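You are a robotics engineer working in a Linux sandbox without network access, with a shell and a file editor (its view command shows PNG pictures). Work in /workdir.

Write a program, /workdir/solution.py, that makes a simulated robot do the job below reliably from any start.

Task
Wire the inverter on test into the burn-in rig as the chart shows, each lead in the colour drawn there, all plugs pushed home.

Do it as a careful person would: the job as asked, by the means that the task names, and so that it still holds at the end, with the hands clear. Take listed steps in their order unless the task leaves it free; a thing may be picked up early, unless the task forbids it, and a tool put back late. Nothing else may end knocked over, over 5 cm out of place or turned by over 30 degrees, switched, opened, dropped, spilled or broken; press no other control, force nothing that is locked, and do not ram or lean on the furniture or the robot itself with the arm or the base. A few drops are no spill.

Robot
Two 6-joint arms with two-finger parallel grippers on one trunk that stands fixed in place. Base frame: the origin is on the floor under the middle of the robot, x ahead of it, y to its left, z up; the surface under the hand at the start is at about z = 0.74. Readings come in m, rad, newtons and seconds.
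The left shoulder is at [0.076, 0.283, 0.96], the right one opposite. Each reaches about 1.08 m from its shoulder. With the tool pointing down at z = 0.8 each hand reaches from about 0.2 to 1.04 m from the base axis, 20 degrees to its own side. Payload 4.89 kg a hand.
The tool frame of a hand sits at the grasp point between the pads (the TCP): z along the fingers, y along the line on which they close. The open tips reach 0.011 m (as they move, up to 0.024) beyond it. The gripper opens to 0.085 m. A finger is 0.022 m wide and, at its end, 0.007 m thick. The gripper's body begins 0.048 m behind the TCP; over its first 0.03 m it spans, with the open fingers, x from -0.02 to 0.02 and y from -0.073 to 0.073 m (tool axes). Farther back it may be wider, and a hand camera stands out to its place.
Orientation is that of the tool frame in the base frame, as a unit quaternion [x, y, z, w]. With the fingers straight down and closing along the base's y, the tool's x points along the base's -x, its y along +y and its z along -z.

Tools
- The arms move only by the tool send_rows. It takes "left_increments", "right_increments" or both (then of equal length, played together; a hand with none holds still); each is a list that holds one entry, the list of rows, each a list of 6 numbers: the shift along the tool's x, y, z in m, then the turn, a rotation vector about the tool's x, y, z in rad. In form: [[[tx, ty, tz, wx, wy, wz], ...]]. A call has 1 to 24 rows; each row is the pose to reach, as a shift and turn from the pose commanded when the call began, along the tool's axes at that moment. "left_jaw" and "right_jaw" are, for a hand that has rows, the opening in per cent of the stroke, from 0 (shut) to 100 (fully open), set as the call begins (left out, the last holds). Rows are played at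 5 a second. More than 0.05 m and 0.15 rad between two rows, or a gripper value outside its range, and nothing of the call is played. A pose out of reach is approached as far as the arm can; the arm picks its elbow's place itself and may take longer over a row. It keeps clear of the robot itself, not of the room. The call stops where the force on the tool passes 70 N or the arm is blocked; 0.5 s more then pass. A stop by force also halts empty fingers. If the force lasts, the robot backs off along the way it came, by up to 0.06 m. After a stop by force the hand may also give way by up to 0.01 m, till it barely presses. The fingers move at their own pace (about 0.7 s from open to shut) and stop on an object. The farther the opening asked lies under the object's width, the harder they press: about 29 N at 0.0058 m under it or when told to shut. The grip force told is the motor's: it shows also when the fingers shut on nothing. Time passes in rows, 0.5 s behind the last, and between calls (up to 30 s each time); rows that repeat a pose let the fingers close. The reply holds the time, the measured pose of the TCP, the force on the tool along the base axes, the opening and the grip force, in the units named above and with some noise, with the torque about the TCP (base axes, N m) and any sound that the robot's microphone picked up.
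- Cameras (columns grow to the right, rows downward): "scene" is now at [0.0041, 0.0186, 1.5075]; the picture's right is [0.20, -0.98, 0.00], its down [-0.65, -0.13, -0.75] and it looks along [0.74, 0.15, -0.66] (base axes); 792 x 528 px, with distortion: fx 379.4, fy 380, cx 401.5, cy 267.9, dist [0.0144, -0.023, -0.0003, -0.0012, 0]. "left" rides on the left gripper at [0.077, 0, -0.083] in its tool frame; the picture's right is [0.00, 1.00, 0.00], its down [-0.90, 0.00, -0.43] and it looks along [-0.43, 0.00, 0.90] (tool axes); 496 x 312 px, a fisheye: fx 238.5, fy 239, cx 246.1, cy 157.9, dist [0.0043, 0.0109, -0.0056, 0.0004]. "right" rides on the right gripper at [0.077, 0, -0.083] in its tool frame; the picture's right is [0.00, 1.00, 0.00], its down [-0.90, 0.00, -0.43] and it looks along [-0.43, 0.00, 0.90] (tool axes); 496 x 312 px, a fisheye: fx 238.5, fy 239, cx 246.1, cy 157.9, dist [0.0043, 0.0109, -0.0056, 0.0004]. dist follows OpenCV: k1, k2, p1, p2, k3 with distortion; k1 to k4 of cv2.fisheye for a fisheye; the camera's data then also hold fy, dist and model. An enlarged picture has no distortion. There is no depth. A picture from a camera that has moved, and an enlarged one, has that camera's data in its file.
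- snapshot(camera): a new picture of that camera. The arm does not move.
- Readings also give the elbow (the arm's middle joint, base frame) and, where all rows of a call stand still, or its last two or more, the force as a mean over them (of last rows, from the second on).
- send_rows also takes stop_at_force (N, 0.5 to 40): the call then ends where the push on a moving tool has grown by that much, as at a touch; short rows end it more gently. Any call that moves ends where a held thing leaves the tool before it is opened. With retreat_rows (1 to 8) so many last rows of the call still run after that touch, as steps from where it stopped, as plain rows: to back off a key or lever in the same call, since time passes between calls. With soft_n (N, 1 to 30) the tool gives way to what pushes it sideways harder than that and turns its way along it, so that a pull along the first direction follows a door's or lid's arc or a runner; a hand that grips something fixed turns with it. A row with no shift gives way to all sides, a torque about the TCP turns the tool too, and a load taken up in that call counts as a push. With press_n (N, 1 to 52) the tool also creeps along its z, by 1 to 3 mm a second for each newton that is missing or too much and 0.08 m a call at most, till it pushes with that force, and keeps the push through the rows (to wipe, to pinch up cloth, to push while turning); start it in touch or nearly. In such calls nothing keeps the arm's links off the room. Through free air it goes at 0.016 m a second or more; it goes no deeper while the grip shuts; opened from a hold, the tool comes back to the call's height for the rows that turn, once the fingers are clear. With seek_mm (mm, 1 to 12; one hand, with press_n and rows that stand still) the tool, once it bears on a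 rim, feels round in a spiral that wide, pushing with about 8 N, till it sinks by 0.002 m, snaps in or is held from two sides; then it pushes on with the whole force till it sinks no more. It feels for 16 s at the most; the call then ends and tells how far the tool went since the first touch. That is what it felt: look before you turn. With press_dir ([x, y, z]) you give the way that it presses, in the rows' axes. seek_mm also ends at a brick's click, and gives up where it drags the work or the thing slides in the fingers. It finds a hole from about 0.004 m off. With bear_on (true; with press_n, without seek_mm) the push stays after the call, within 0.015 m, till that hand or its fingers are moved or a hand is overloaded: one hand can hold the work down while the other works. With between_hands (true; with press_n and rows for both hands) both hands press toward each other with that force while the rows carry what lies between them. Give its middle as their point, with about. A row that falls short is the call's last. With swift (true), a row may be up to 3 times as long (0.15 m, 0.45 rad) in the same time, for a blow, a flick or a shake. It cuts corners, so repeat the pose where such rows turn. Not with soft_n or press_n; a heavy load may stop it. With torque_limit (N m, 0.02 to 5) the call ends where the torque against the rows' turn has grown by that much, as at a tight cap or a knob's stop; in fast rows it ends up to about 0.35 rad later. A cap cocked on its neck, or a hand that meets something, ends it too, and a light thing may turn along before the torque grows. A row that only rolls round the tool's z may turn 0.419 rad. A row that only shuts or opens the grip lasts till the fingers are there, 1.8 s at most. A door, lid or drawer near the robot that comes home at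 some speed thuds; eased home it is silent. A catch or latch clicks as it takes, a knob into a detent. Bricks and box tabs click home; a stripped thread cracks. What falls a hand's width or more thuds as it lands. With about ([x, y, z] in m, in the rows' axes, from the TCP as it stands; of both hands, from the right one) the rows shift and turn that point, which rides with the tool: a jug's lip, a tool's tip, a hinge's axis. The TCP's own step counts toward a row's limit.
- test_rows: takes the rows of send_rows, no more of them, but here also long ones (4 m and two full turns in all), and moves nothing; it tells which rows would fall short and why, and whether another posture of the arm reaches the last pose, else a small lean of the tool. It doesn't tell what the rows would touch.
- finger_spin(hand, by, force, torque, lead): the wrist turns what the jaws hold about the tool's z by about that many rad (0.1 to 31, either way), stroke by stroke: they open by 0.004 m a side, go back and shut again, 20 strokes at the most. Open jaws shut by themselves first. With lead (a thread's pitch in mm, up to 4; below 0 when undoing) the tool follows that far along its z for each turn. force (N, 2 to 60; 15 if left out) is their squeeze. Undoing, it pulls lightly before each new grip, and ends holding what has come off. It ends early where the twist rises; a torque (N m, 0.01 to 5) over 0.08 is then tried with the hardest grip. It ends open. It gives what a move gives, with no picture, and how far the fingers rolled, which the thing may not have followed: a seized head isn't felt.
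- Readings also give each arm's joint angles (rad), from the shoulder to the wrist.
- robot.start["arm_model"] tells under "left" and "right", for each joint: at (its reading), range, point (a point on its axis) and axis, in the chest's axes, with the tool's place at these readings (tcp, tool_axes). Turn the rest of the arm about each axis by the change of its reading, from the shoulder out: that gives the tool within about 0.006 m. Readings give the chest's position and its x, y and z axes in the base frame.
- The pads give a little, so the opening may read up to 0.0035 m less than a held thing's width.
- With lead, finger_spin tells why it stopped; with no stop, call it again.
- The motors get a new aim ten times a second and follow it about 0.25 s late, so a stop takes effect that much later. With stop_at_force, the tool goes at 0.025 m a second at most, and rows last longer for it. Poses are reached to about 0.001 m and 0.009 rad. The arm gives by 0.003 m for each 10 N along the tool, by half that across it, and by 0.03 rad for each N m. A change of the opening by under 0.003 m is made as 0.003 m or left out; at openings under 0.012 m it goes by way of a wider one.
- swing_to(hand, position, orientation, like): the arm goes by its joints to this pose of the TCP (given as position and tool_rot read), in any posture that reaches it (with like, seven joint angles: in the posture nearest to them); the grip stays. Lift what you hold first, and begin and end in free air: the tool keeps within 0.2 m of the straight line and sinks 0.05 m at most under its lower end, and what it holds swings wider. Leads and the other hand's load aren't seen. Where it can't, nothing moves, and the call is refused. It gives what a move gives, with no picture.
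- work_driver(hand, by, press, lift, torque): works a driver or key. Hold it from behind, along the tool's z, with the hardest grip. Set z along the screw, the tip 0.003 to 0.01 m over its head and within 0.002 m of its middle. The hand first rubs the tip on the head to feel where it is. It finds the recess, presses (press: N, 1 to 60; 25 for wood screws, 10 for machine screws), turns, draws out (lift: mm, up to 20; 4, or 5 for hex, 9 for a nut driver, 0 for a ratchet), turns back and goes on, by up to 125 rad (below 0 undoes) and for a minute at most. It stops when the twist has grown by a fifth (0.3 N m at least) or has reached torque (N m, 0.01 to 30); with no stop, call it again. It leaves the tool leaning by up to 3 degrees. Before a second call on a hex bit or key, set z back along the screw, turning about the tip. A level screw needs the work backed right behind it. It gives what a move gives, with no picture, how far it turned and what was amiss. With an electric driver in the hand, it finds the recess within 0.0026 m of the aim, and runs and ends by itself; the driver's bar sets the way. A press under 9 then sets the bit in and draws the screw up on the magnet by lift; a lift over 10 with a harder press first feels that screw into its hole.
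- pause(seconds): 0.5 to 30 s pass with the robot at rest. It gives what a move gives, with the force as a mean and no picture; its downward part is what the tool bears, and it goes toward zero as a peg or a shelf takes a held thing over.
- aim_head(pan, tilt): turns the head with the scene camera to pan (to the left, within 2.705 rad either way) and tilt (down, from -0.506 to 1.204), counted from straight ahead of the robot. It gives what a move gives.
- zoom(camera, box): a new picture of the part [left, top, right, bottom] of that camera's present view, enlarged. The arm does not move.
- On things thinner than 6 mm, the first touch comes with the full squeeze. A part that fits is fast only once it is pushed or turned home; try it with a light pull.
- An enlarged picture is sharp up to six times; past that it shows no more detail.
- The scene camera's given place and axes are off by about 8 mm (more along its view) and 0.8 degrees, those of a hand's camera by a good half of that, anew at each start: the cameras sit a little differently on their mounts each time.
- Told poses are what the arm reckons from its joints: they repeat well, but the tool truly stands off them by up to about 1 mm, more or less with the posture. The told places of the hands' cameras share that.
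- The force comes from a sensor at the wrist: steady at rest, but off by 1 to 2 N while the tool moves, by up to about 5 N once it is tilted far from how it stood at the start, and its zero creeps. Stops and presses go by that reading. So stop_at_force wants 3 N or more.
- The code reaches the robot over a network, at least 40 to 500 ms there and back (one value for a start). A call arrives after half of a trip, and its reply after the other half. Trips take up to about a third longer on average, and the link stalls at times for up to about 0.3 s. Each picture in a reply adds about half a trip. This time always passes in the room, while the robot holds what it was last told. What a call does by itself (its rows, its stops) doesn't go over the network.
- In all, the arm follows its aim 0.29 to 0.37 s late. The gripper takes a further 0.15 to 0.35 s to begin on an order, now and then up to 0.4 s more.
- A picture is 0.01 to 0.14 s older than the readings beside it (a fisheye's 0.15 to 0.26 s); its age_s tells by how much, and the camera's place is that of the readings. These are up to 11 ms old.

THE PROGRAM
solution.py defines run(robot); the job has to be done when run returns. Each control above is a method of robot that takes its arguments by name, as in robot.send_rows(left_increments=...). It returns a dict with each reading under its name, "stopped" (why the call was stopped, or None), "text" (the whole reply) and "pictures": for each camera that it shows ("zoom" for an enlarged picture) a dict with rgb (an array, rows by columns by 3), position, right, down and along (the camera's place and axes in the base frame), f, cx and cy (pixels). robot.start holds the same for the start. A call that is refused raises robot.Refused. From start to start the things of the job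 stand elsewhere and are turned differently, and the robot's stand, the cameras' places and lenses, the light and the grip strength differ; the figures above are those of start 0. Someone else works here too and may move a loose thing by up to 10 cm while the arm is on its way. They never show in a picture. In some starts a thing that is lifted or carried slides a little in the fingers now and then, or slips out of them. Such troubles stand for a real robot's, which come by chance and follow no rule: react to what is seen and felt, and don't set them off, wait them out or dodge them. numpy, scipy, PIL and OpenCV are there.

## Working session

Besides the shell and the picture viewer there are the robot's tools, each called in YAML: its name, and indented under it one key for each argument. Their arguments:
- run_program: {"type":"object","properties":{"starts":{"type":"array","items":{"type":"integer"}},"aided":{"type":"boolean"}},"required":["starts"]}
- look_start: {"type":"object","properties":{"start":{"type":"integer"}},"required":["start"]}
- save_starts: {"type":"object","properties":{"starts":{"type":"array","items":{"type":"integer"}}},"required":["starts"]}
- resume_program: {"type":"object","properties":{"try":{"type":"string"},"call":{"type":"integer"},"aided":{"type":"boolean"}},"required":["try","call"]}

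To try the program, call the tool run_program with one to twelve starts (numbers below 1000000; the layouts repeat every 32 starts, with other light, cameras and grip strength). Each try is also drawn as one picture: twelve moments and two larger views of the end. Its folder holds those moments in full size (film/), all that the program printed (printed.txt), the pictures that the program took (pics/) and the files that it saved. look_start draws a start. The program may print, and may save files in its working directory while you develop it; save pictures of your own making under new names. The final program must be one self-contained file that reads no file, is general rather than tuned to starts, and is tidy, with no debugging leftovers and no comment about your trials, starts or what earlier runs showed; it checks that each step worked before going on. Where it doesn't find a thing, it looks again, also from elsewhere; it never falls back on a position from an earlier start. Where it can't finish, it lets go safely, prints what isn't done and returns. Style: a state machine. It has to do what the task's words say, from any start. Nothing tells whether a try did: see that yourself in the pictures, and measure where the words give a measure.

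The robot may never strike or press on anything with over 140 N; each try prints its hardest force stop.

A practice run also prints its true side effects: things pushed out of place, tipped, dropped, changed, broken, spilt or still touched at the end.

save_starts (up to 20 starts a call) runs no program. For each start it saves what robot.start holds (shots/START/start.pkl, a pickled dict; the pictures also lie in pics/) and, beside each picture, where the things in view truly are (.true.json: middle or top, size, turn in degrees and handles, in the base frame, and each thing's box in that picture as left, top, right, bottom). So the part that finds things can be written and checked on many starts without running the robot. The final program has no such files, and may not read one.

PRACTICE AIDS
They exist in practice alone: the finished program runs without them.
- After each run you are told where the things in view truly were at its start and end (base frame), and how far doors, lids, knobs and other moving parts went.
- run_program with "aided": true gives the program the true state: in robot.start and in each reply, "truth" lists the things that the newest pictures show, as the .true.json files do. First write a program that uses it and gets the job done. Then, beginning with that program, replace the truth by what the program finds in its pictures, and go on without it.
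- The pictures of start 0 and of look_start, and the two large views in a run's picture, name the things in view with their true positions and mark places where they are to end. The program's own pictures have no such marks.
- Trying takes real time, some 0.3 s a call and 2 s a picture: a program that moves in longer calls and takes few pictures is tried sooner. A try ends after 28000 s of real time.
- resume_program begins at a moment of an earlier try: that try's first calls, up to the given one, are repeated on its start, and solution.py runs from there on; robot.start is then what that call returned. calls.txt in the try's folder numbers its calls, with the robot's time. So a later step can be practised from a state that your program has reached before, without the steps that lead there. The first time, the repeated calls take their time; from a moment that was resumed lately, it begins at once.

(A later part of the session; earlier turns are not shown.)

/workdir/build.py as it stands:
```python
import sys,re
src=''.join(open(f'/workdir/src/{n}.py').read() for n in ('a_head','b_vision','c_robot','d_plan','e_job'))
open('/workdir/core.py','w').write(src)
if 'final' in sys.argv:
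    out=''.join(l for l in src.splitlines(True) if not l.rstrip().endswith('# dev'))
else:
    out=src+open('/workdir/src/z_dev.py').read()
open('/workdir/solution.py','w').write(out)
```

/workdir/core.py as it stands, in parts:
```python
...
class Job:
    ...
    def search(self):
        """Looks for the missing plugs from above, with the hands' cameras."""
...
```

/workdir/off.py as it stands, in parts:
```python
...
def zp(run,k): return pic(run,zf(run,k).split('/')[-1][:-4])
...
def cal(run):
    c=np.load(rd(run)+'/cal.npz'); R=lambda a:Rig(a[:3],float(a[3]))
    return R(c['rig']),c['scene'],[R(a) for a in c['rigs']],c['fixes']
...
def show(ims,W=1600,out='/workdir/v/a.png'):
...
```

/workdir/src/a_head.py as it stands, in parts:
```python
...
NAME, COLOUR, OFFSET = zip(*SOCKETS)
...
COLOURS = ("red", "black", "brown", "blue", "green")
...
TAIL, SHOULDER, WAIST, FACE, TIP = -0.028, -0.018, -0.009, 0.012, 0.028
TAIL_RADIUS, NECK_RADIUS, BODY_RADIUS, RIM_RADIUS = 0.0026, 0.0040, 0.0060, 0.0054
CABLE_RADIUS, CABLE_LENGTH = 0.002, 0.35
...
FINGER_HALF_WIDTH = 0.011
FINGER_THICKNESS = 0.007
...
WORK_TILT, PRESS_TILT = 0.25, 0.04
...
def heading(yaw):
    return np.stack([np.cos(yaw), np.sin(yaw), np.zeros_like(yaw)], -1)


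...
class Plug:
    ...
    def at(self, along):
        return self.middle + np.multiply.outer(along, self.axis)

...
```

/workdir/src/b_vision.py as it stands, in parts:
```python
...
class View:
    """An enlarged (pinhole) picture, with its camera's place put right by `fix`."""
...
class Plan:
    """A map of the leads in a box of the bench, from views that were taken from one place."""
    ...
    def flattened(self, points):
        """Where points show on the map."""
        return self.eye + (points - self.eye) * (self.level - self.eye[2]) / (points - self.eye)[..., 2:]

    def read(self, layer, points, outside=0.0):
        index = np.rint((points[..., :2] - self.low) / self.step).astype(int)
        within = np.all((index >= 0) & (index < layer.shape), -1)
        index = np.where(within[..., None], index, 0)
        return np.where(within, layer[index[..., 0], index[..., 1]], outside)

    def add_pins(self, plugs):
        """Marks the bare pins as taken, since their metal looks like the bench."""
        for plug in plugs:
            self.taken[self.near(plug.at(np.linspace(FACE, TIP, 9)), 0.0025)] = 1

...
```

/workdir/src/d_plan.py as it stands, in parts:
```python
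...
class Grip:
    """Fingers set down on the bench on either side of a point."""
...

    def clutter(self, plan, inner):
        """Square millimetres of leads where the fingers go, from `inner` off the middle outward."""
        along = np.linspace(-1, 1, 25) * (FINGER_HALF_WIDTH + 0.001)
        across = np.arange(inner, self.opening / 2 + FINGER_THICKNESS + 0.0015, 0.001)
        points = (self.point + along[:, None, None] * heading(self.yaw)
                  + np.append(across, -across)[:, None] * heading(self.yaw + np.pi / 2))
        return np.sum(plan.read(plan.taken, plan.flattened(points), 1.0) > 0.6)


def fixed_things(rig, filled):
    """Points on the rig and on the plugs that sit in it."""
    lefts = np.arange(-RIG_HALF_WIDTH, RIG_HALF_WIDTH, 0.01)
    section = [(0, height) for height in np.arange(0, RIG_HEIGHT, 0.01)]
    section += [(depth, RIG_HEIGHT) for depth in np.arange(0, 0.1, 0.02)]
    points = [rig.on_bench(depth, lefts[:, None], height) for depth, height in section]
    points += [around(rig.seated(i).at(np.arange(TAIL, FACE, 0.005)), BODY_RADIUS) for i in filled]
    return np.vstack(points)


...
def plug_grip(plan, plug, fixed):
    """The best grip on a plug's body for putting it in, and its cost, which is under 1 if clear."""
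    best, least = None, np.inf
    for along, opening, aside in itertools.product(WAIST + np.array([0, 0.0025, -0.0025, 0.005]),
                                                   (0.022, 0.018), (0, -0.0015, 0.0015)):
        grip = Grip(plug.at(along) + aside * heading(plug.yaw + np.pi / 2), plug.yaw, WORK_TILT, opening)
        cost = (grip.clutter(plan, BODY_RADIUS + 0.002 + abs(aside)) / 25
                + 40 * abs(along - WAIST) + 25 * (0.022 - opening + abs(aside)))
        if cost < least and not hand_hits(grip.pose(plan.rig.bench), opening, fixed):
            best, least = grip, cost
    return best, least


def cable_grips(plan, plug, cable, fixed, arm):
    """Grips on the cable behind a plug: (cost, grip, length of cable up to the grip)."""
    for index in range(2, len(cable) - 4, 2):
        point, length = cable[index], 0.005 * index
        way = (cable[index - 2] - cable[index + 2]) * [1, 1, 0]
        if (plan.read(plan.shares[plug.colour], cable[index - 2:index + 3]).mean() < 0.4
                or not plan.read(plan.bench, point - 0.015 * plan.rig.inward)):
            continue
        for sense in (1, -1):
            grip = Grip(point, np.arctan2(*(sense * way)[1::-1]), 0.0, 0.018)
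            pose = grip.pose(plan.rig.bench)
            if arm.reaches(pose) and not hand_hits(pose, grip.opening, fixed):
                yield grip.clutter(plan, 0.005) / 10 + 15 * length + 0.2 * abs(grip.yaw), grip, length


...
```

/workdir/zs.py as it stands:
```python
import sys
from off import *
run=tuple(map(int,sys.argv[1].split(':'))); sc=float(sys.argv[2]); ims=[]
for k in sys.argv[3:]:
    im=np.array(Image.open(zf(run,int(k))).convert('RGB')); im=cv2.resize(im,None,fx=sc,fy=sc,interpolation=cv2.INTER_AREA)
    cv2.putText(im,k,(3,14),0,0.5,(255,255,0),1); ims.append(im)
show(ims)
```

View /workdir/v/a.png

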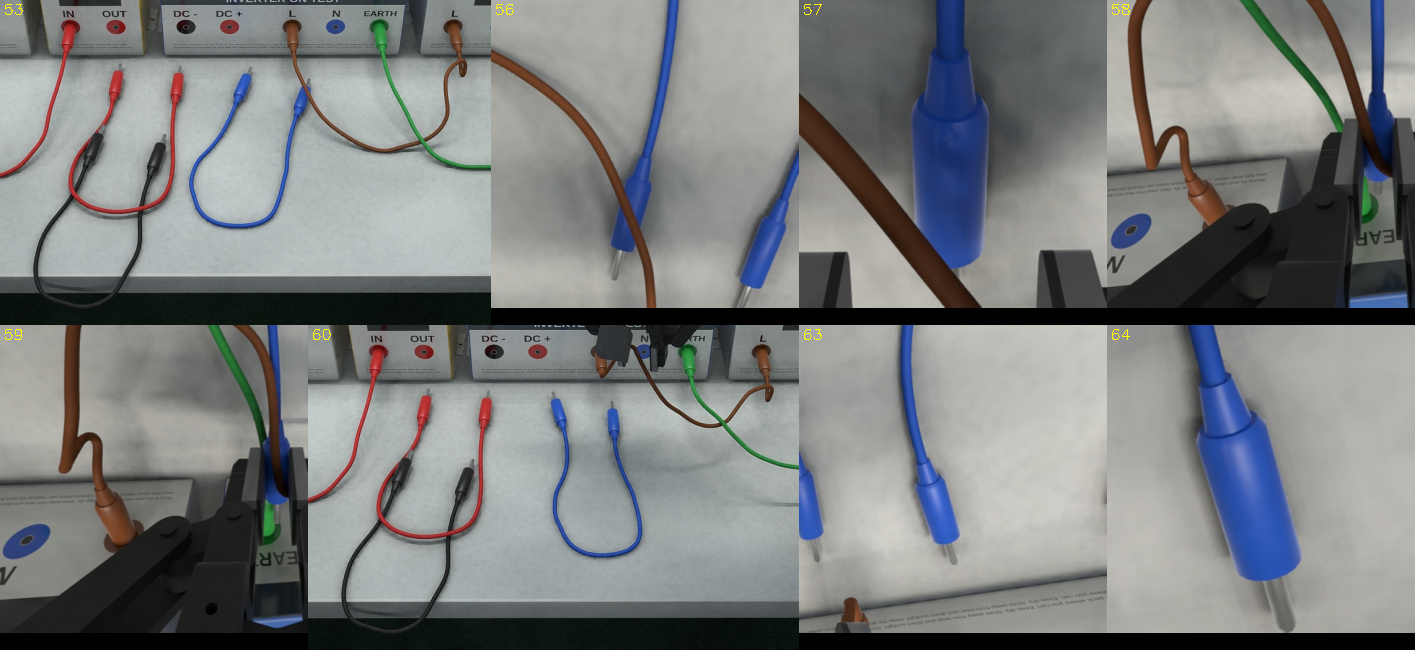

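```bash
cd /workdir && sed -n 112,135p runs/017_start11/log.txt | cut -c1-200; grep -n -A7 "no room" runs/017_start13/log.txt | cut -c1-220; python - <<'E'
import re,glob
for f in sorted(glob.glob('/workdir/runs/01[67]_start*/log.txt')):
    L=open(f).read().split('\n')
    out=[]
    for i,l in enumerate(L):
        if l.startswith('inspect '):
            c=float(l.split()[-1]); z=int(re.search(r'zoom (\d+)',L[i-1]).group(1))
            if c>0.15: out.append((z,c,L[i+1].split()[0][1:]))
    print(f.split('/')[-2],out)
E
```

```text
   drive [8.2 0.  0.1] [-23.9   1.8  -1.2] 0.012 True
[let_go call 166 zoom 41 t 280.1 real 602]
[survey call 168 zoom 41 t 283.4 real 606]
   seated 3 -0.0225 0.0005
filled {1: 0.0, 3: 0.5, 5: 0.9, 7: 0.5, 10: 0.0}
   loose black [(([0.715, 0.1  ]), -63, 0.26)]
[search call 172 zoom 44 t 287.1 real 618]
Missing:  ['black']
[choose call 176 zoom 45 t 300.5 real 637]
== 4 left [0.7211 0.1011 0.7456] -57 [(0.6, 0), (1.0, 2), (-2.8, 4), (0.2, 6), (0.2, 9), (1.0, 8), (0.9, 11)]
[inspect call 176 zoom 45 t 300.5 real 637]
inspect [0.7215 0.1009 0.7456] Grip(point=([0.7166, 0.1084, 0.7456]), yaw=-0.9942, tilt=0.25, opening=0.022) 0.0
[grasp call 179 zoom 46 t 305.3 real 643]
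hover [-0.0002  0.      0.0005] 0.002 0.9 raised [-0.0002  0.      0.0006] 0.004 0.91
touch [-0.0003 -0.0001  0.0003] True
[carry call 184 zoom 47 t 315.2 real 658]
[aim call 185 zoom 47 t 319.4 real 673]
held [0.1 0.1 0. ] [-0.001  0.001] 0.09 | slid [-4.3 -0.5 12.3] [0.008 0.384] 1.0
inverter DC-: the plug has turned in the fingers
[put_back call 187 zoom 48 t 320.4 real 676]
[let_go call 189 zoom 48 t 327.4 real 701]
[survey call 191 zoom 48 t 330.7 real 706]
filled {1: -0.0, 3: 0.4, 5: 0.7, 7: 0.4, 10: 0.0}
   loose black [(([0.716, 0.096]), -63, 0.66)]
225:inverter L: no room to grip the plug, drawing it clear
226-shift plan 2.04 Grip(point=([ 0.6432, -0.0719,  0.7464]), yaw=-0.2712, tilt=0.0, opening=0.018) Grip(point=([ 0.6532, -0.0119,  0.7464]), yaw=-0.2520, tilt=0.0, opening=0.018)
227-touch [0.0001 0.0002 0.0001] True
228-cable 0.0023
229-drawn [-0.0007 -0.0007  0.0024] [ 0.2 -1.1  0.4] 0.0023 False
230-[let_go call 312 zoom 76 t 558.8 real 1141]
231-[survey call 314 zoom 76 t 562.3 real 1156]
232-filled {0: 0.5, 1: 0.3, 2: 0.7, 3: 0.4, 4: 0.3, 5: 0.7, 7: 0.4, 8: 0.4, 10: 0.5, 11: 0.7}
--
238:load L: no room to grip the plug, drawing it clear
239-shift plan 1.9 Grip(point=([ 0.6534, -0.0871,  0.7464]), yaw=-0.1002, tilt=0.0, opening=0.018) Grip(point=([ 0.5834, -0.0671,  0.7464]), yaw=-0.1002, tilt=0.0, opening=0.018)
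240-touch [ 0.     -0.0004  0.0001] True
241-cable 0.0029
242-drawn [0.0004 0.0001 0.0027] [ 0.1 -0.9  0.3] 0.0029 False
243-[let_go call 328 zoom 81 t 590.9 real 1225]
244-[survey call 330 zoom 81 t 594.4 real 1233]
245-filled {0: 0.6, 1: 0.3, 2: 0.7, 3: 0.3, 4: 0.2, 5: 0.7, 7: 0.4, 8: 0.5, 10: 0.5, 11: 0.7}
--
271:load L: no room to grip the plug, drawing it clear
272-shift plan 2.9 Grip(point=([ 0.6983, -0.0431,  0.7464]), yaw=1.4911, tilt=0.0, opening=0.018) Grip(point=([ 0.6083, -0.0131,  0.7464]), yaw=2.3795, tilt=0.0, opening=0.018)
273-touch [ 0.0004 -0.0002  0.0035] True
274-cable 0.0005
275-[let_go call 368 zoom 92 t 663.0 real 1373]
276-[survey call 370 zoom 92 t 666.8 real 1385]
277-filled {0: 0.6, 1: 0.2, 2: 0.5, 3: 0.4, 4: 0.3, 5: 0.7, 6: 0.8, 7: 0.5, 8: 0.4, 10: 0.5, 11: 0.5}
278-[choose call 374 zoom 95 t 671.2 real 1397]
--
283:load L: no room to grip the plug, drawing it clear
284-shift plan 3.49 Grip(point=([ 0.7132, -0.0368,  0.7464]), yaw=1.2412, tilt=0.0, opening=0.018) Grip(point=([ 0.6032, -0.0068,  0.7464]), yaw=2.5645, tilt=0.0, opening=0.018)
285-touch [ 0.0004 -0.     -0.    ] True
286-cable 0.0023
287-drawn [ 0.0003 -0.0006  0.0023] [ 1.1 -0.4 -0.2] 0.0023 False
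288-[let_go call 385 zoom 97 t 699.8 real 1436]
289-[survey call 387 zoom 97 t 703.4 real 1441]
290-filled {0: 0.6, 1: 0.1, 2: 0.6, 3: 0.4, 4: 0.2, 5: 0.7, 6: 0.6, 7: 0.4, 8: 0.4, 10: 0.5, 11: 0.6}
--
296:load L: no room to grip the plug, drawing it clear
297-shift plan 2.54 Grip(point=([ 0.6527, -0.0108,  0.7464]), yaw=0.5675, tilt=0.0, opening=0.018) Grip(point=([ 0.6927, -0.0208,  0.7464]), yaw=3.1395, tilt=0.0, opening=0.018)
298-touch [-0.0002 -0.0007 -0.0001] True
299-cable 0.006
300-drawn [-0.0001 -0.0004  0.0015] [ 1.1 -0.4  0.1] 0.006 False
301-[let_go call 404 zoom 102 t 744.6 real 1496]
302-[survey call 406 zoom 102 t 748.2 real 1502]
303-filled {0: 0.6, 1: 0.1, 2: 0.6, 3: 0.4, 4: 0.3, 5: 0.7, 6: 0.7, 7: 0.4, 8: 0.4, 10: 0.5, 11: 0.6}
016_start4 [(74, 0.62, 'grasp'), (80, 1.06, 'draw_clear')]
016_start5 [(79, 3.92, 'draw_clear'), (90, 2.16, 'draw_clear')]
016_start6 [(14, inf, 'draw_clear'), (49, 2.8, 'draw_clear'), (66, 1.14, 'draw_clear')]
016_start7 []
017_start10 [(68, inf, 'draw_clear'), (85, inf, 'draw_clear')]
017_start11 [(67, 0.36, 'grasp')]
017_start12 [(56, inf, 'draw_clear'), (61, 2.24, 'draw_clear'), (83, 0.3, 'grasp')]
017_start13 [(74, 3.42, 'draw_clear'), (79, 2.08, 'draw_clear'), (90, 1.9, 'draw_clear'), (95, 2.38, 'draw_clear')]
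017_start14 [(80, 1.7, 'draw_clear')]Traceback (most recent call last):
  File "<stdin>", line 7, in <module>
AttributeError: 'NoneType' object has no attribute 'group'
```

```bash
cd /workdir && python zs.py 17:13 0.6 74 75 79 80 90 91 95 96 100 101 105 106 107; cp v/a.png v/b.png; python zs.py 17:15 0.6 44 45 46 50 51 52; cp v/a.png v/c.png; python zs.py 17:11 0.6 41 44 45 46 47 48
```

```text
(no output)
```

View /workdir/v/b.png

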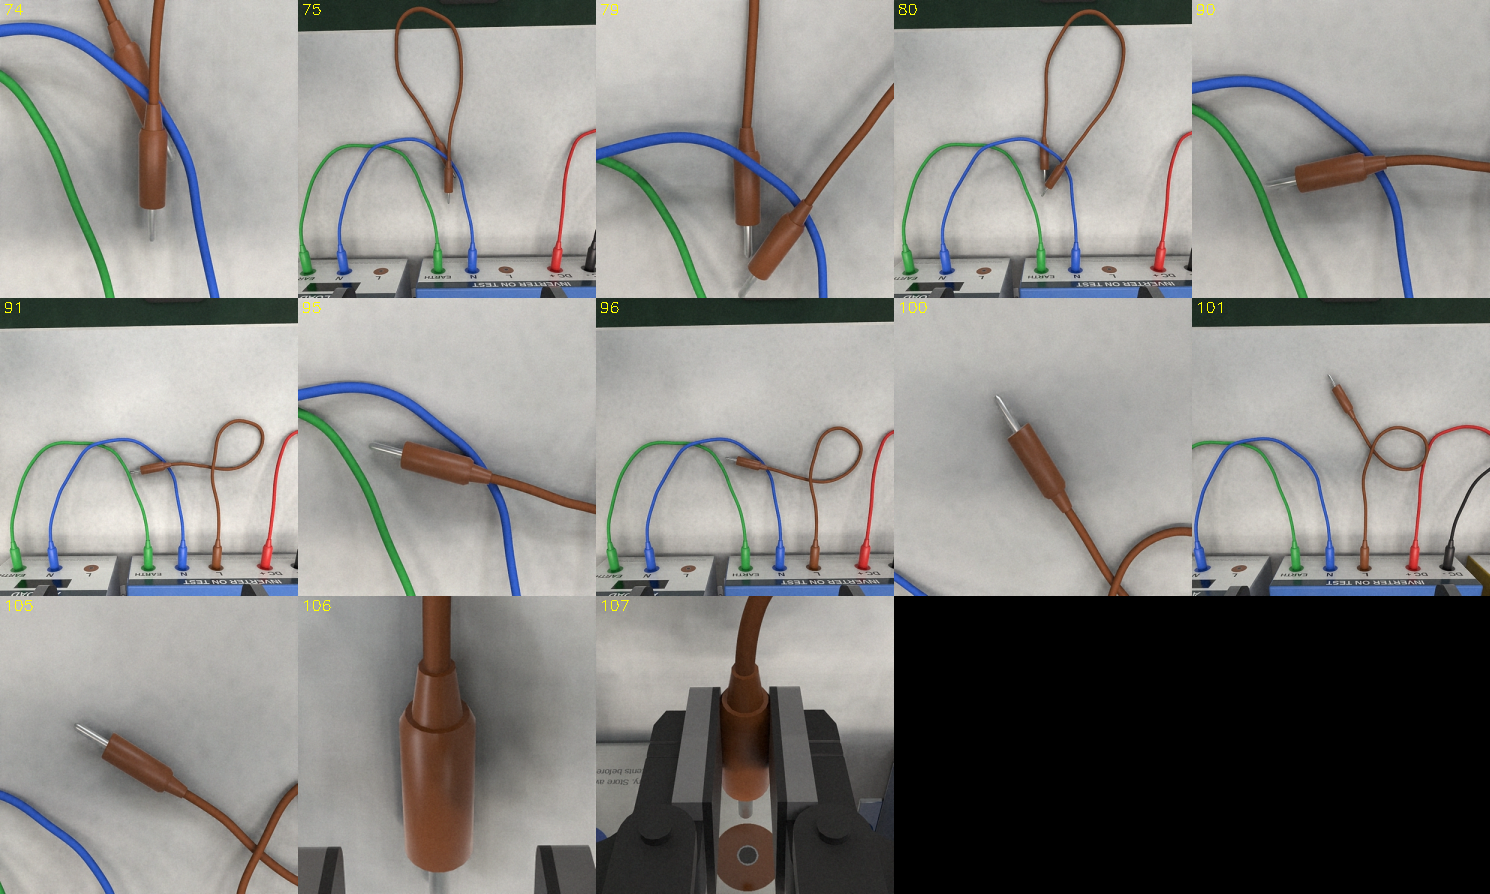

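View /workdir/v/c.png

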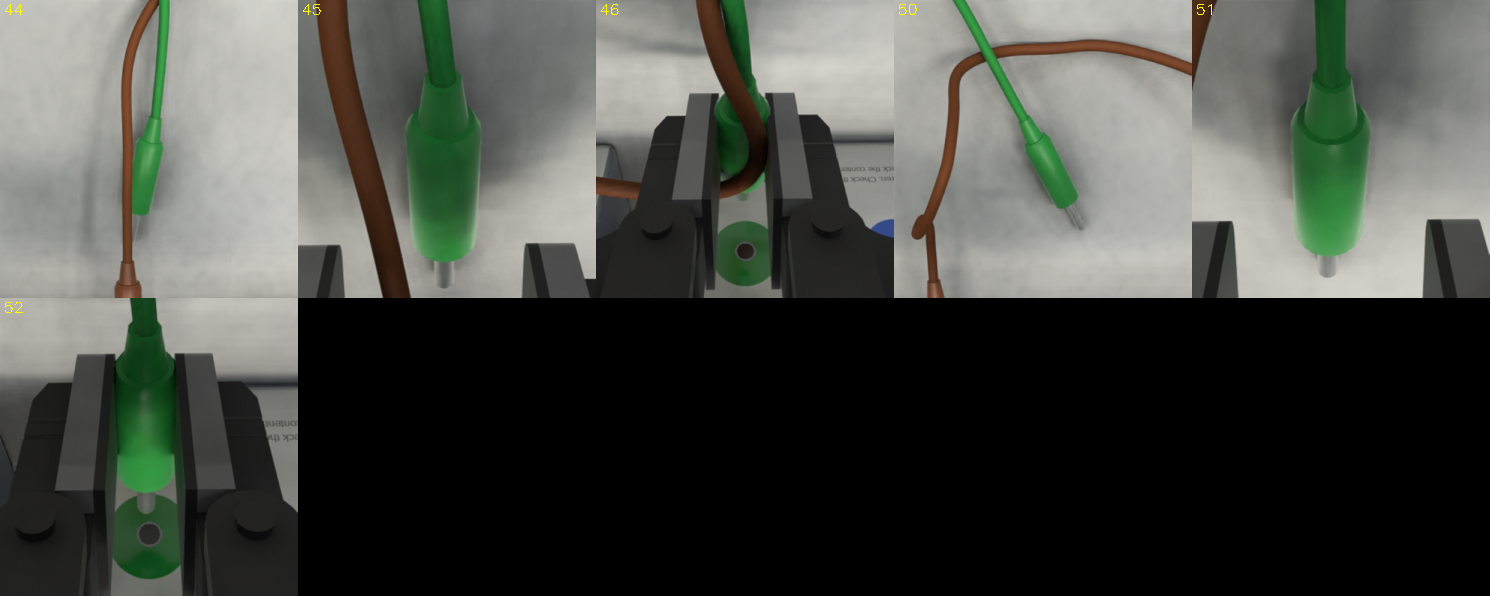

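View /workdir/v/a.png

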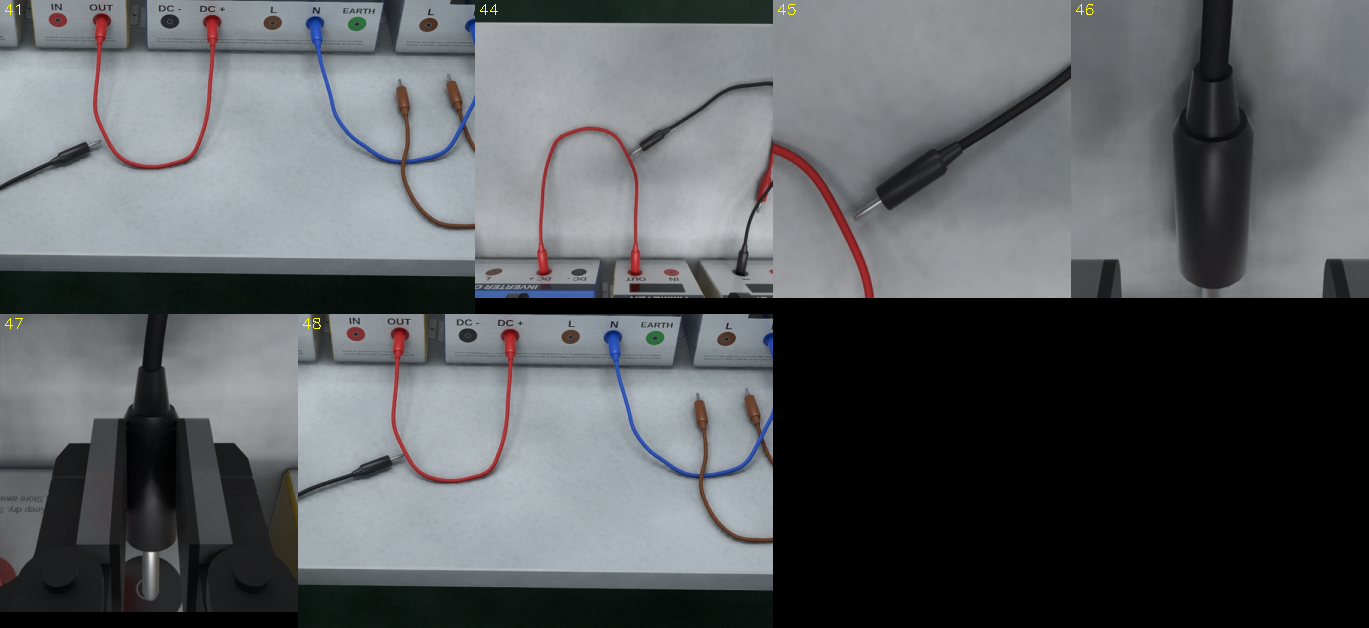

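```bash
cd /workdir && cat > ev_between.py <<'E'
from off import *
rows=[]
for f in sorted(glob.glob('/workdir/runs/01[67]_start*/log.txt')):
    run=tuple(map(int,re.search(r'(\d+)_start(\d+)',f).groups()))
    rig,sf,rigs,fixes=cal(run)
    L=open(f).read().split('\n')
    for i,l in enumerate(L):
        if l.startswith('== '): sock=int(l.split()[1]); a=int(l.split()[2]=='right'); yaw=np.radians(float(re.search(r'\] (-?\d+) \[',l).group(1)))
        if l.startswith('[inspect'): z=int(re.search(r'zoom (\d+)',l).group(1))
        if l.startswith('inspect '):
            mid=np.array(re.search(r'\[([^\]]*)\]',l).group(1).split(),float)
            m=re.search(r'yaw=([-\d.e]+)',l)
            if m: yaw=float(m.group(1))
            cost=float(l.split()[-1])
            rows.append((run,z,sock,a,mid,yaw,cost,L[i+1].split()[0][1:]))
pickle.dump(rows,open('inspects.pkl','wb'))
print(len(rows))
res=[]
for run,z,sock,a,mid,yaw,cost,nxt in rows:
    rig,sf,rigs,fixes=cal(run)
    v=View(zp(run,z),fixes[a]); plug=Plug(COLOUR[sock],mid,heading(yaw)); spot=plug.at(WAIST)
    plan=Plan([v],rigs[a],spot-0.03,spot+0.03,0.0005)
    al=np.linspace(-.012,.012,25); ac=np.arange(-0.0075,0.008,0.001)
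    P=plan.flattened(spot+al[:,None,None]*plug.axis+ac[:,None]*heading(yaw+np.pi/2))
    o={c:int((plan.read(plan.shares[c],P)>0.6).sum()) for c in COLOURS if c!=plug.colour}
    rim=int((plan.read(plan.taken,P)[:,[0,-1]]>0.6).sum())
    res.append((sum(o.values()),rim,run,z,plug.colour,cost,nxt,{k:n for k,n in o.items() if n}))
res.sort(key=lambda r:-r[0]-r[1])
for r in res[:70]: print(r)
E
python ev_between.py
```

```text
227
(114, 8, (17, 12), 83, 'brown', 0.3, 'grasp', {'red': 1, 'black': 3, 'blue': 110})
(98, 5, (16, 4), 62, 'red', 0.04, 'grasp', {'black': 98})
(87, 11, (17, 13), 79, 'brown', 2.08, 'draw_clear', {'black': 5, 'blue': 82})
(79, 10, (16, 5), 90, 'brown', 2.16, 'draw_clear', {'red': 1, 'blue': 78})
(68, 18, (17, 17), 78, 'green', 2.06, 'draw_clear', {'black': 31, 'blue': 37})
(77, 7, (17, 15), 56, 'blue', 0.76, 'grasp', {'red': 3, 'brown': 74})
(40, 18, (17, 15), 44, 'green', 0.52, 'grasp', {'brown': 40})
(39, 17, (17, 13), 95, 'brown', 2.38, 'draw_clear', {'black': 21, 'blue': 18})
(36, 17, (17, 17), 72, 'green', 0.04, 'grasp', {'black': 36})
(31, 15, (16, 5), 79, 'brown', 3.92, 'draw_clear', {'black': 31})
(29, 12, (17, 13), 90, 'brown', 1.9, 'draw_clear', {'black': 14, 'blue': 15})
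(24, 12, (17, 17), 25, 'blue', 0.04, 'grasp', {'black': 24})
(27, 8, (16, 4), 80, 'brown', 1.06, 'draw_clear', {'black': 15, 'blue': 8, 'green': 4})
(21, 10, (17, 12), 61, 'blue', 2.24, 'draw_clear', {'black': 21})
(22, 6, (16, 6), 66, 'brown', 1.14, 'draw_clear', {'red': 2, 'black': 14, 'blue': 6})
(16, 5, (16, 4), 74, 'brown', 0.62, 'grasp', {'black': 16})
(21, 0, (17, 17), 95, 'brown', 0.0, 'grasp', {'black': 21})
(15, 4, (17, 11), 67, 'brown', 0.36, 'grasp', {'black': 15})
(12, 4, (17, 13), 74, 'brown', 3.42, 'draw_clear', {'red': 2, 'black': 1, 'blue': 9})
(15, 0, (17, 17), 83, 'green', 0.0, 'grasp', {'black': 15})
(8, 5, (17, 19), 38, 'blue', 2.7, 'draw_clear', {'brown': 8})
(6, 6, (17, 15), 93, 'black', 2.5, 'draw_clear', {'red': 6})
(10, 1, (17, 17), 89, 'brown', 0.0, 'grasp', {'black': 10})
(8, 2, (17, 19), 90, 'black', 0.2, 'grasp', {'red': 8})
(0, 9, (17, 14), 80, 'blue', 1.7, 'draw_clear', {})
(0, 8, (17, 19), 73, 'green', inf, 'draw_clear', {})
(6, 0, (17, 12), 72, 'brown', 0.0, 'grasp', {'black': 6})
(5, 1, (17, 17), 20, 'blue', inf, 'draw_clear', {'black': 5})
(4, 0, (17, 17), 66, 'red', 0.0, 'grasp', {'black': 4})
(3, 0, (17, 10), 73, 'green', 0.0, 'grasp', {'black': 3})
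(1, 0, (16, 4), 20, 'green', 0.0, 'grasp', {'black': 1})
(1, 0, (17, 10), 56, 'red', 0.0, 'grasp', {'black': 1})
(0, 1, (17, 10), 85, 'blue', inf, 'draw_clear', {})
(1, 0, (17, 11), 85, 'green', 0.0, 'grasp', {'black': 1})
(1, 0, (17, 15), 63, 'blue', 0.0, 'grasp', {'black': 1})
(1, 0, (17, 18), 54, 'brown', 0.0, 'grasp', {'black': 1})
(0, 0, (16, 4), 14, 'green', 0.0, 'grasp', {})
(0, 0, (16, 4), 26, 'black', 0.0, 'grasp', {})
(0, 0, (16, 4), 32, 'black', 0.0, 'grasp', {})
(0, 0, (16, 4), 38, 'red', 0.0, 'grasp', {})
(0, 0, (16, 4), 44, 'red', 0.0, 'grasp', {})
(0, 0, (16, 4), 50, 'blue', 0.08, 'grasp', {})
(0, 0, (16, 4), 56, 'blue', 0.0, 'grasp', {})
(0, 0, (16, 4), 68, 'red', 0.0, 'grasp', {})
(0, 0, (16, 4), 85, 'brown', 0.0, 'grasp', {})
(0, 0, (16, 5), 14, 'green', 0.0, 'grasp', {})
(0, 0, (16, 5), 19, 'red', 0.0, 'grasp', {})
(0, 0, (16, 5), 25, 'red', 0.0, 'grasp', {})
(0, 0, (16, 5), 31, 'black', 0.0, 'grasp', {})
(0, 0, (16, 5), 37, 'black', 0.0, 'grasp', {})
(0, 0, (16, 5), 43, 'green', 0.0, 'grasp', {})
(0, 0, (16, 5), 49, 'green', 0.0, 'grasp', {})
(0, 0, (16, 5), 55, 'red', 0.0, 'grasp', {})
(0, 0, (16, 5), 61, 'red', 0.0, 'grasp', {})
(0, 0, (16, 5), 67, 'blue', 0.0, 'grasp', {})
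(0, 0, (16, 5), 73, 'blue', 0.0, 'grasp', {})
(0, 0, (16, 5), 84, 'brown', 0.0, 'grasp', {})
(0, 0, (16, 5), 95, 'brown', 0.0, 'grasp', {})
(0, 0, (16, 6), 14, 'blue', inf, 'draw_clear', {})
(0, 0, (16, 6), 19, 'red', 0.0, 'grasp', {})
(0, 0, (16, 6), 25, 'red', 0.0, 'grasp', {})
(0, 0, (16, 6), 31, 'black', 0.04, 'grasp', {})
(0, 0, (16, 6), 37, 'black', 0.0, 'grasp', {})
(0, 0, (16, 6), 43, 'red', 0.0, 'grasp', {})
(0, 0, (16, 6), 49, 'red', 2.8, 'draw_clear', {})
(0, 0, (16, 6), 54, 'red', 0.0, 'grasp', {})
(0, 0, (16, 6), 60, 'brown', 0.14, 'grasp', {})
(0, 0, (16, 6), 71, 'brown', 0.0, 'grasp', {})
(0, 0, (16, 6), 77, 'blue', 0.14, 'grasp', {})
(0, 0, (16, 6), 83, 'blue', 0.0, 'grasp', {})
```

```bash
cd /workdir && python - <<'E'
from off import *
L=[((17,12),83),((17,12),84),((17,12),85),((16,4),62),((16,4),63),((16,4),64),((17,17),72),((17,17),25),((16,4),74),((16,4),75),((16,4),76),((17,17),95),((17,11),67),((17,19),90),((17,19),91)]
ims=[]
for r,k in L:
    im=zp(r,k)['rgb']; im=cv2.resize(im,None,fx=.6,fy=.6,interpolation=cv2.INTER_AREA); cv2.putText(im,f'{r} {k}',(3,14),0,0.5,(255,255,0),1); ims.append(im)
show(ims)
E
```

```text
(no output)
```

View /workdir/v/a.png

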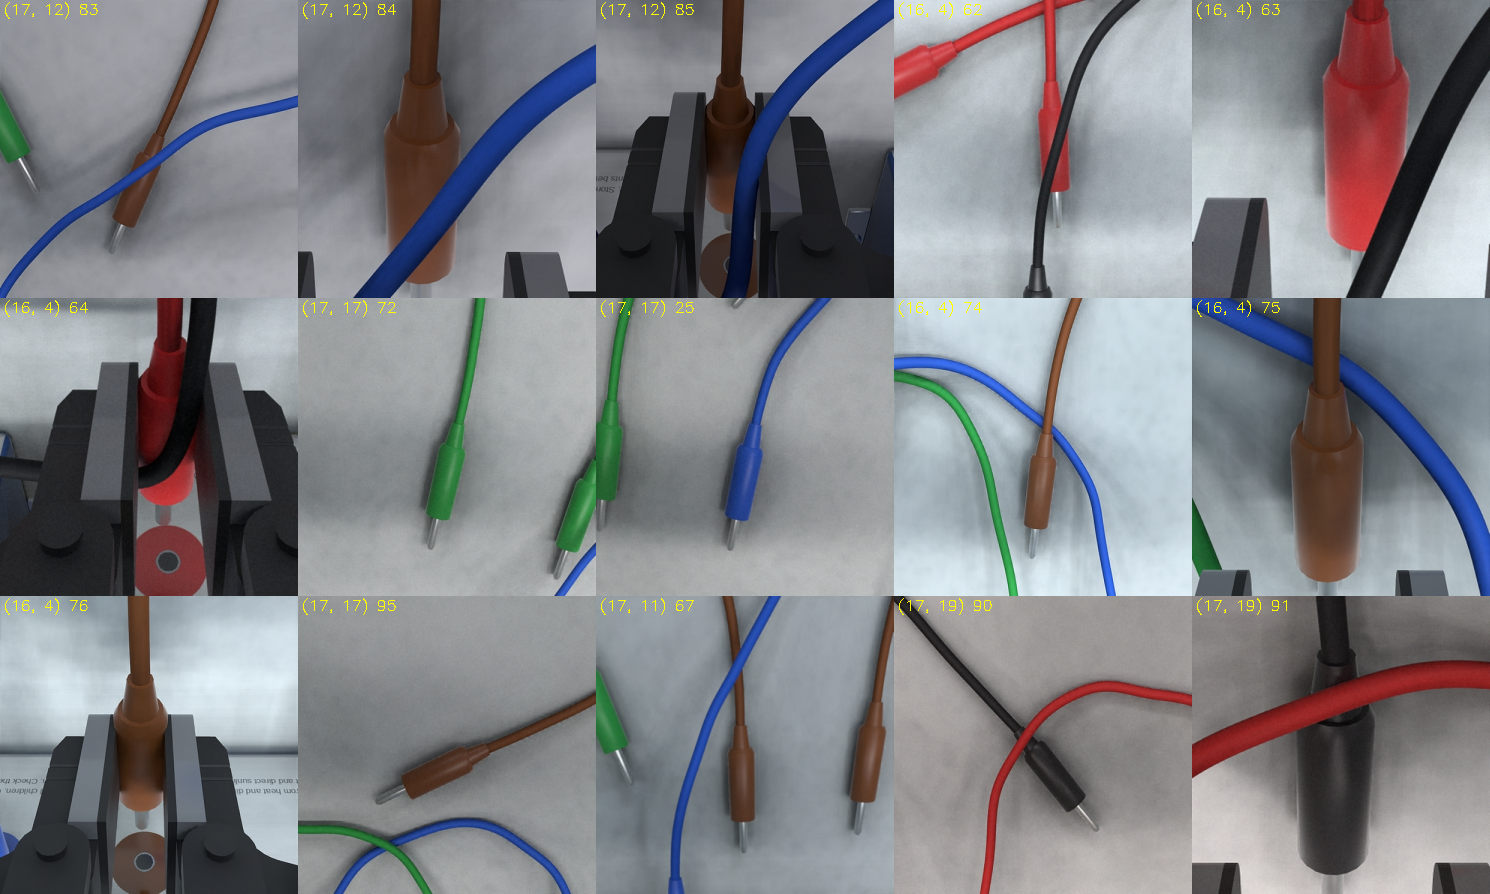

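```bash
cd /workdir && cp -r src src_v17 && python - <<'E'
import re
p='src/d_plan.py'; s=open(p).read()
old=s[s.index('    def clutter(self, plan, inner):'):s.index('def fixed_things')]
new='''    def clutter(self, plan, colour, radius, aside=0.0):
        """Square millimetres of leads under the fingers and, counted twice, between them.

        Left out are the thing to be gripped, which has this colour and radius and lies
        `aside` off the middle, and its shadow, which may look black.
        """
        outer = self.opening / 2 + FINGER_THICKNESS + 0.001
        along = np.linspace(-1, 1, 25) * (FINGER_HALF_WIDTH + 0.001)
        across = np.arange(-outer, outer + 0.0005, 0.001)
        points = plan.flattened(self.point + along[:, None, None] * heading(self.yaw)
                                + across[:, None] * heading(self.yaw + np.pi / 2))
        off = np.abs(across - aside) - radius
        shares = {name: plan.read(layer, points) for name, layer in plan.shares.items()}
        shares["black"] = shares["black"] * (off < -0.0008)
        foreign = sum(shares.values()) - shares[colour]
        return np.sum(np.where(off < 0.0018, 2 * (foreign > 0.6), plan.read(plan.taken, points, 1.0) > 0.6))


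'''
s=s.replace(old,new)
s=s.replace('''Grip(plug.at(along) + aside * heading(plug.yaw + np.pi / 2), plug.yaw, WORK_TILT, opening)
        cost = (grip.clutter(plan, BODY_RADIUS + 0.002 + abs(aside)) / 25''','''Grip(plug.at(along) - aside * heading(plug.yaw + np.pi / 2), plug.yaw, WORK_TILT, opening)
        cost = (grip.clutter(plan, plug.colour, BODY_RADIUS, aside) / 25''')
s=s.replace('''                yield grip.clutter(plan, 0.005) / 10 + 15 * length + 0.2 * abs(grip.yaw), grip, length''','''                clutter = grip.clutter(plan, plug.colour, CABLE_RADIUS + 0.001)
                yield clutter / 10 + 15 * length + 0.2 * abs(grip.yaw), grip, length''')
open(p,'w').write(s)
E
python build.py && cat > ev_cost.py <<'E'
from off import *
rows=pickle.load(open('inspects.pkl','rb')); res=[]
for run,z,sock,a,mid,yaw,cost,nxt in rows:
    rig,sf,rigs,fixes=cal(run)
    v=View(zp(run,z),fixes[a]); plug=Plug(COLOUR[sock],mid,heading(yaw)); spot=plug.at(WAIST)
    plan=Plan([v],rigs[a],spot-0.055,spot+0.055,0.0005); plan.add_pins([plug])
    g,c=plug_grip(plan,plug,np.zeros((1,3)))
    res.append((round(float(c),2),cost,run,z,plug.colour,nxt))
res.sort(key=lambda r:-r[0])
for r in res:
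    if r[0]>0.1 or r[1]>0.1: print(r)
E
python ev_cost.py; cat exp_head.py; cat exp2.py | head -40
```

```text
(9.2, 2.16, (16, 5), 90, 'brown', 'draw_clear')
(9.04, 0.3, (17, 12), 83, 'brown', 'grasp')
(7.84, 0.76, (17, 15), 56, 'blue', 'grasp')
(6.86, 2.08, (17, 13), 79, 'brown', 'draw_clear')
(5.66, 0.04, (16, 4), 62, 'red', 'grasp')
(5.18, 0.52, (17, 15), 44, 'green', 'grasp')
(4.64, inf, (17, 10), 85, 'blue', 'draw_clear')
(4.22, 2.5, (17, 15), 93, 'black', 'draw_clear')
(3.9, 2.38, (17, 13), 95, 'brown', 'draw_clear')
(3.56, 2.06, (17, 17), 78, 'green', 'draw_clear')
(3.36, 3.92, (16, 5), 79, 'brown', 'draw_clear')
(3.1, 2.7, (17, 19), 38, 'blue', 'draw_clear')
(2.5, 3.42, (17, 13), 74, 'brown', 'draw_clear')
(2.46, inf, (17, 19), 73, 'green', 'draw_clear')
(2.36, 2.8, (16, 6), 49, 'red', 'draw_clear')
(2.34, 1.7, (17, 14), 80, 'blue', 'draw_clear')
(2.08, 2.64, (17, 17), 61, 'red', 'draw_clear')
(1.96, 2.24, (17, 12), 61, 'blue', 'draw_clear')
(1.66, 1.9, (17, 13), 90, 'brown', 'draw_clear')
(1.56, 1.96, (17, 18), 49, 'brown', 'draw_clear')
(1.36, inf, (17, 12), 56, 'blue', 'draw_clear')
(1.02, 1.14, (16, 6), 66, 'brown', 'draw_clear')
(0.94, 1.06, (16, 4), 80, 'brown', 'draw_clear')
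(0.7, 0.78, (17, 19), 49, 'blue', 'grasp')
(0.62, 0.62, (16, 4), 74, 'brown', 'grasp')
(0.58, 1.02, (17, 8), 74, 'red', 'draw_clear')
(0.44, inf, (17, 18), 20, 'blue', 'draw_clear')
(0.42, 0.04, (17, 17), 72, 'green', 'grasp')
(0.42, 0.46, (17, 19), 84, 'black', 'grasp')
(0.24, 0.36, (17, 11), 67, 'brown', 'grasp')
(0.2, 0.2, (17, 19), 90, 'black', 'grasp')
(0.14, 0.14, (16, 6), 60, 'brown', 'grasp')
(0.14, 0.14, (16, 6), 77, 'blue', 'grasp')
(0.12, 0.08, (16, 4), 50, 'blue', 'grasp')
(0.1, 0.14, (17, 15), 87, 'black', 'grasp')
(0.0, inf, (16, 6), 14, 'blue', 'draw_clear')
(0.0, inf, (17, 10), 68, 'green', 'draw_clear')
(0.0, 0.14, (17, 15), 69, 'blue', 'grasp')
(0.0, inf, (17, 16), 44, 'blue', 'draw_clear')
(0.0, inf, (17, 16), 73, 'brown', 'draw_clear')
(0.0, inf, (17, 17), 20, 'blue', 'draw_clear')
(0.0, 0.14, (17, 9), 56, 'green', 'grasp')

def run(robot):
    np.set_printoptions(precision=4, suppress=True, linewidth=250)
    last = {}
    import pickle
    class Spy:
        start, Refused = pickle.load(open("/workdir/shots/1/start.pkl", "rb")), robot.Refused
        def __getattr__(s, name):
            def call(**k):
                r = getattr(robot, name)(**k); last.clear(); last.update(r); return r
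            return call
    spy = Spy(); job = Job(spy)
    c = np.load("/workdir/runs/010_start1/cal.npz"); R = lambda a: Rig(a[:3], float(a[3]))
    job.rig, job.scene.fix = R(c["rig"]), c["scene"]
    for arm, r, f in zip(job.arms, c["rigs"], c["fixes"]): arm.rig, arm.camera.fix = R(r), f
    for a in job.arms: a._read(robot.start)
    job.arm = arm = job.arms[1]; job.socket = 7; rig = arm.rig; inward = rig.inward
    g = Grip(np.array([0.7825, -0.1183, 0.7459]), 0.7083, 0.25, 0.022)
    job.held = centred(Plug("blue", np.array([0.7893, -0.1125, 0.7461]), heading(0.7083)).seen_from(g.pose(rig.bench).shifted(0.0002*UP)))
    def truth():
        t = last.get("truth"); t = t["things"] if isinstance(t, dict) else t
        return [(x["centre"], x["yaw"], x["tilt"]) for x in t or [] if x["name"] == "blue banana plug" and abs(x["centre"][1] + 0.098) < 0.02]

    def depth(): return arm.pose.outer(job.held.at(TIP)) - job.hole
    def step(v, n=3, **k): arm._send([[*(np.array(v) @ arm.pose.axes), 0, 0, 0]] * n, **k)
    def brief():
        t = truth(); d = depth() * 1e3
        return f"({d[0]:.1f} {d[1]:.1f} {d[2]:.1f}|{arm.force[0]:.0f} {arm.force[1]:.1f} {arm.force[2]:.1f}|{t[0][2] if t else 0}{' SNAP' if arm.snapped else ''})"
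    def out():
        for _ in range(12):
            step(-0.003 * inward, 2)
            if depth()[0] < -0.003: break
        arm.move(job.presenting(rig.sockets[7] - 0.02 * inward), pace=0.01); robot.pause(seconds=0.5); job.aim()
    def servo(point, axes, steps, limit, size=0.002, dz=0.0):
        local = arm.pose.local(point); log = []; ref = point + dz * UP
        for k in range(steps):
            now = arm.pose.outer(local)
            shift = size * inward + ((ref - now)[2] + 0.15 * size) * UP + 0.00015 * (arm.force @ rig.left) * rig.left
            turn = Rotation.from_matrix(arm.pose.axes.T @ axes).as_rotvec()
            arm._send([[*(shift @ arm.pose.axes), *turn]] * 3, about=local.tolist())
            t = truth(); d = (arm.pose.outer(local) - point) * 1e3
            log.append(f"({d[0]:.1f} {d[1]:.1f} {d[2]:.1f}|{arm.force[0]:.0f} {arm.force[1]:.1f} {arm.force[2]:.1f}|{t[0][0][0] if t else 0} {t[0][2] if t else 0} w{1e3*arm.width:.1f}{' SNAP' if arm.snapped else ''})")
            if arm.snapped or arm.force[0] < -limit or d[0] > 11: break
        print(" ".join(log))
    def relief(tilt, gap, dz=0.0):
        arm.relax(); arm.set_jaws(0.022); print("open", truth())
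        plug = rig.seated(7); behind = plug.at(SHOULDER - gap - FINGER_HALF_WIDTH - 0.002)
        pose = Grip(behind, rig.yaw, tilt, 0.02).pose(behind[2] - BODY_RADIUS - 0.003)
        arm.move(pose, pace=0.005); arm.settle(pose); arm.set_jaws(0.0); print("relief", arm.width, arm.force, truth())
        servo(behind, pose.axes, 16, 48, dz=dz)

    job.aim()
    before = job.presenting(job.hole - 0.004 * inward)
    arm.move(before, pace=0.008); arm.settle(before)
    arm.move(before.shifted(0.012 * inward), pace=0.002); print(brief())
    p = arm.pose.outer(job.held.at(-0.009)); p[2] = job.hole[2] + 0.0004
    servo(p, before.axes, 9, 24, 0.0015)
    if not arm.snapped: relief(0.04, 0.005)
    arm.look(around([job.held.carried_by(arm.pose).at(TAIL - 0.004), rig.sockets[7]], 0.012))
```

```bash
cd /workdir && cat > ev_pin.py <<'E'
from off import *
rows=pickle.load(open('inspects.pkl','rb')); res=[]
for run,z,sock,a,mid,yaw,cost,nxt in rows:
    rig,sf,rigs,fixes=cal(run)
    v=View(zp(run,z),fixes[a]); plug=Plug(COLOUR[sock],mid,heading(yaw)); spot=plug.at(WAIST)
    plan=Plan([v],rigs[a],spot-0.055,spot+0.055,0.0005)
    P=plan.flattened(plug.at(np.arange(0.003,0.027,0.001)))
    o={c:int((plan.read(plan.shares[c],P)>0.6).sum()) for c in COLOURS if c!=plug.colour}
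    o['own']=int((plan.read(plan.shares[plug.colour],P[12:])>0.6).sum())
    res.append((sum(o.values()),run,z,plug.colour,cost,nxt,{k:n for k,n in o.items() if n}))
res.sort(key=lambda r:-r[0])
ims=[]
for r in res:
    if r[0]>0: print(r)
    if r[0]>2 and r[5]=='grasp' and len(ims)<20:
        for k in (r[2],r[2]+2):
            im=zp(r[1],k)['rgb']; im=cv2.resize(im,None,fx=.6,fy=.6,interpolation=cv2.INTER_AREA); cv2.putText(im,f'{r[1]} {k}',(3,14),0,0.5,(255,255,0),1); ims.append(im)
show(ims,1800)
E
python ev_pin.py
```

```text
(5, (16, 4), 85, 'brown', 0.0, 'grasp', {'blue': 5})
(5, (17, 18), 78, 'black', 0.0, 'grasp', {'red': 5})
(4, (17, 17), 78, 'green', 2.06, 'draw_clear', {'blue': 4})
(3, (17, 12), 56, 'blue', inf, 'draw_clear', {'own': 3})
(2, (17, 15), 63, 'blue', 0.0, 'grasp', {'own': 2})
(1, (16, 4), 62, 'red', 0.04, 'grasp', {'black': 1})
(1, (17, 15), 44, 'green', 0.52, 'grasp', {'brown': 1})
(1, (17, 18), 66, 'green', 0.0, 'grasp', {'blue': 1})
```

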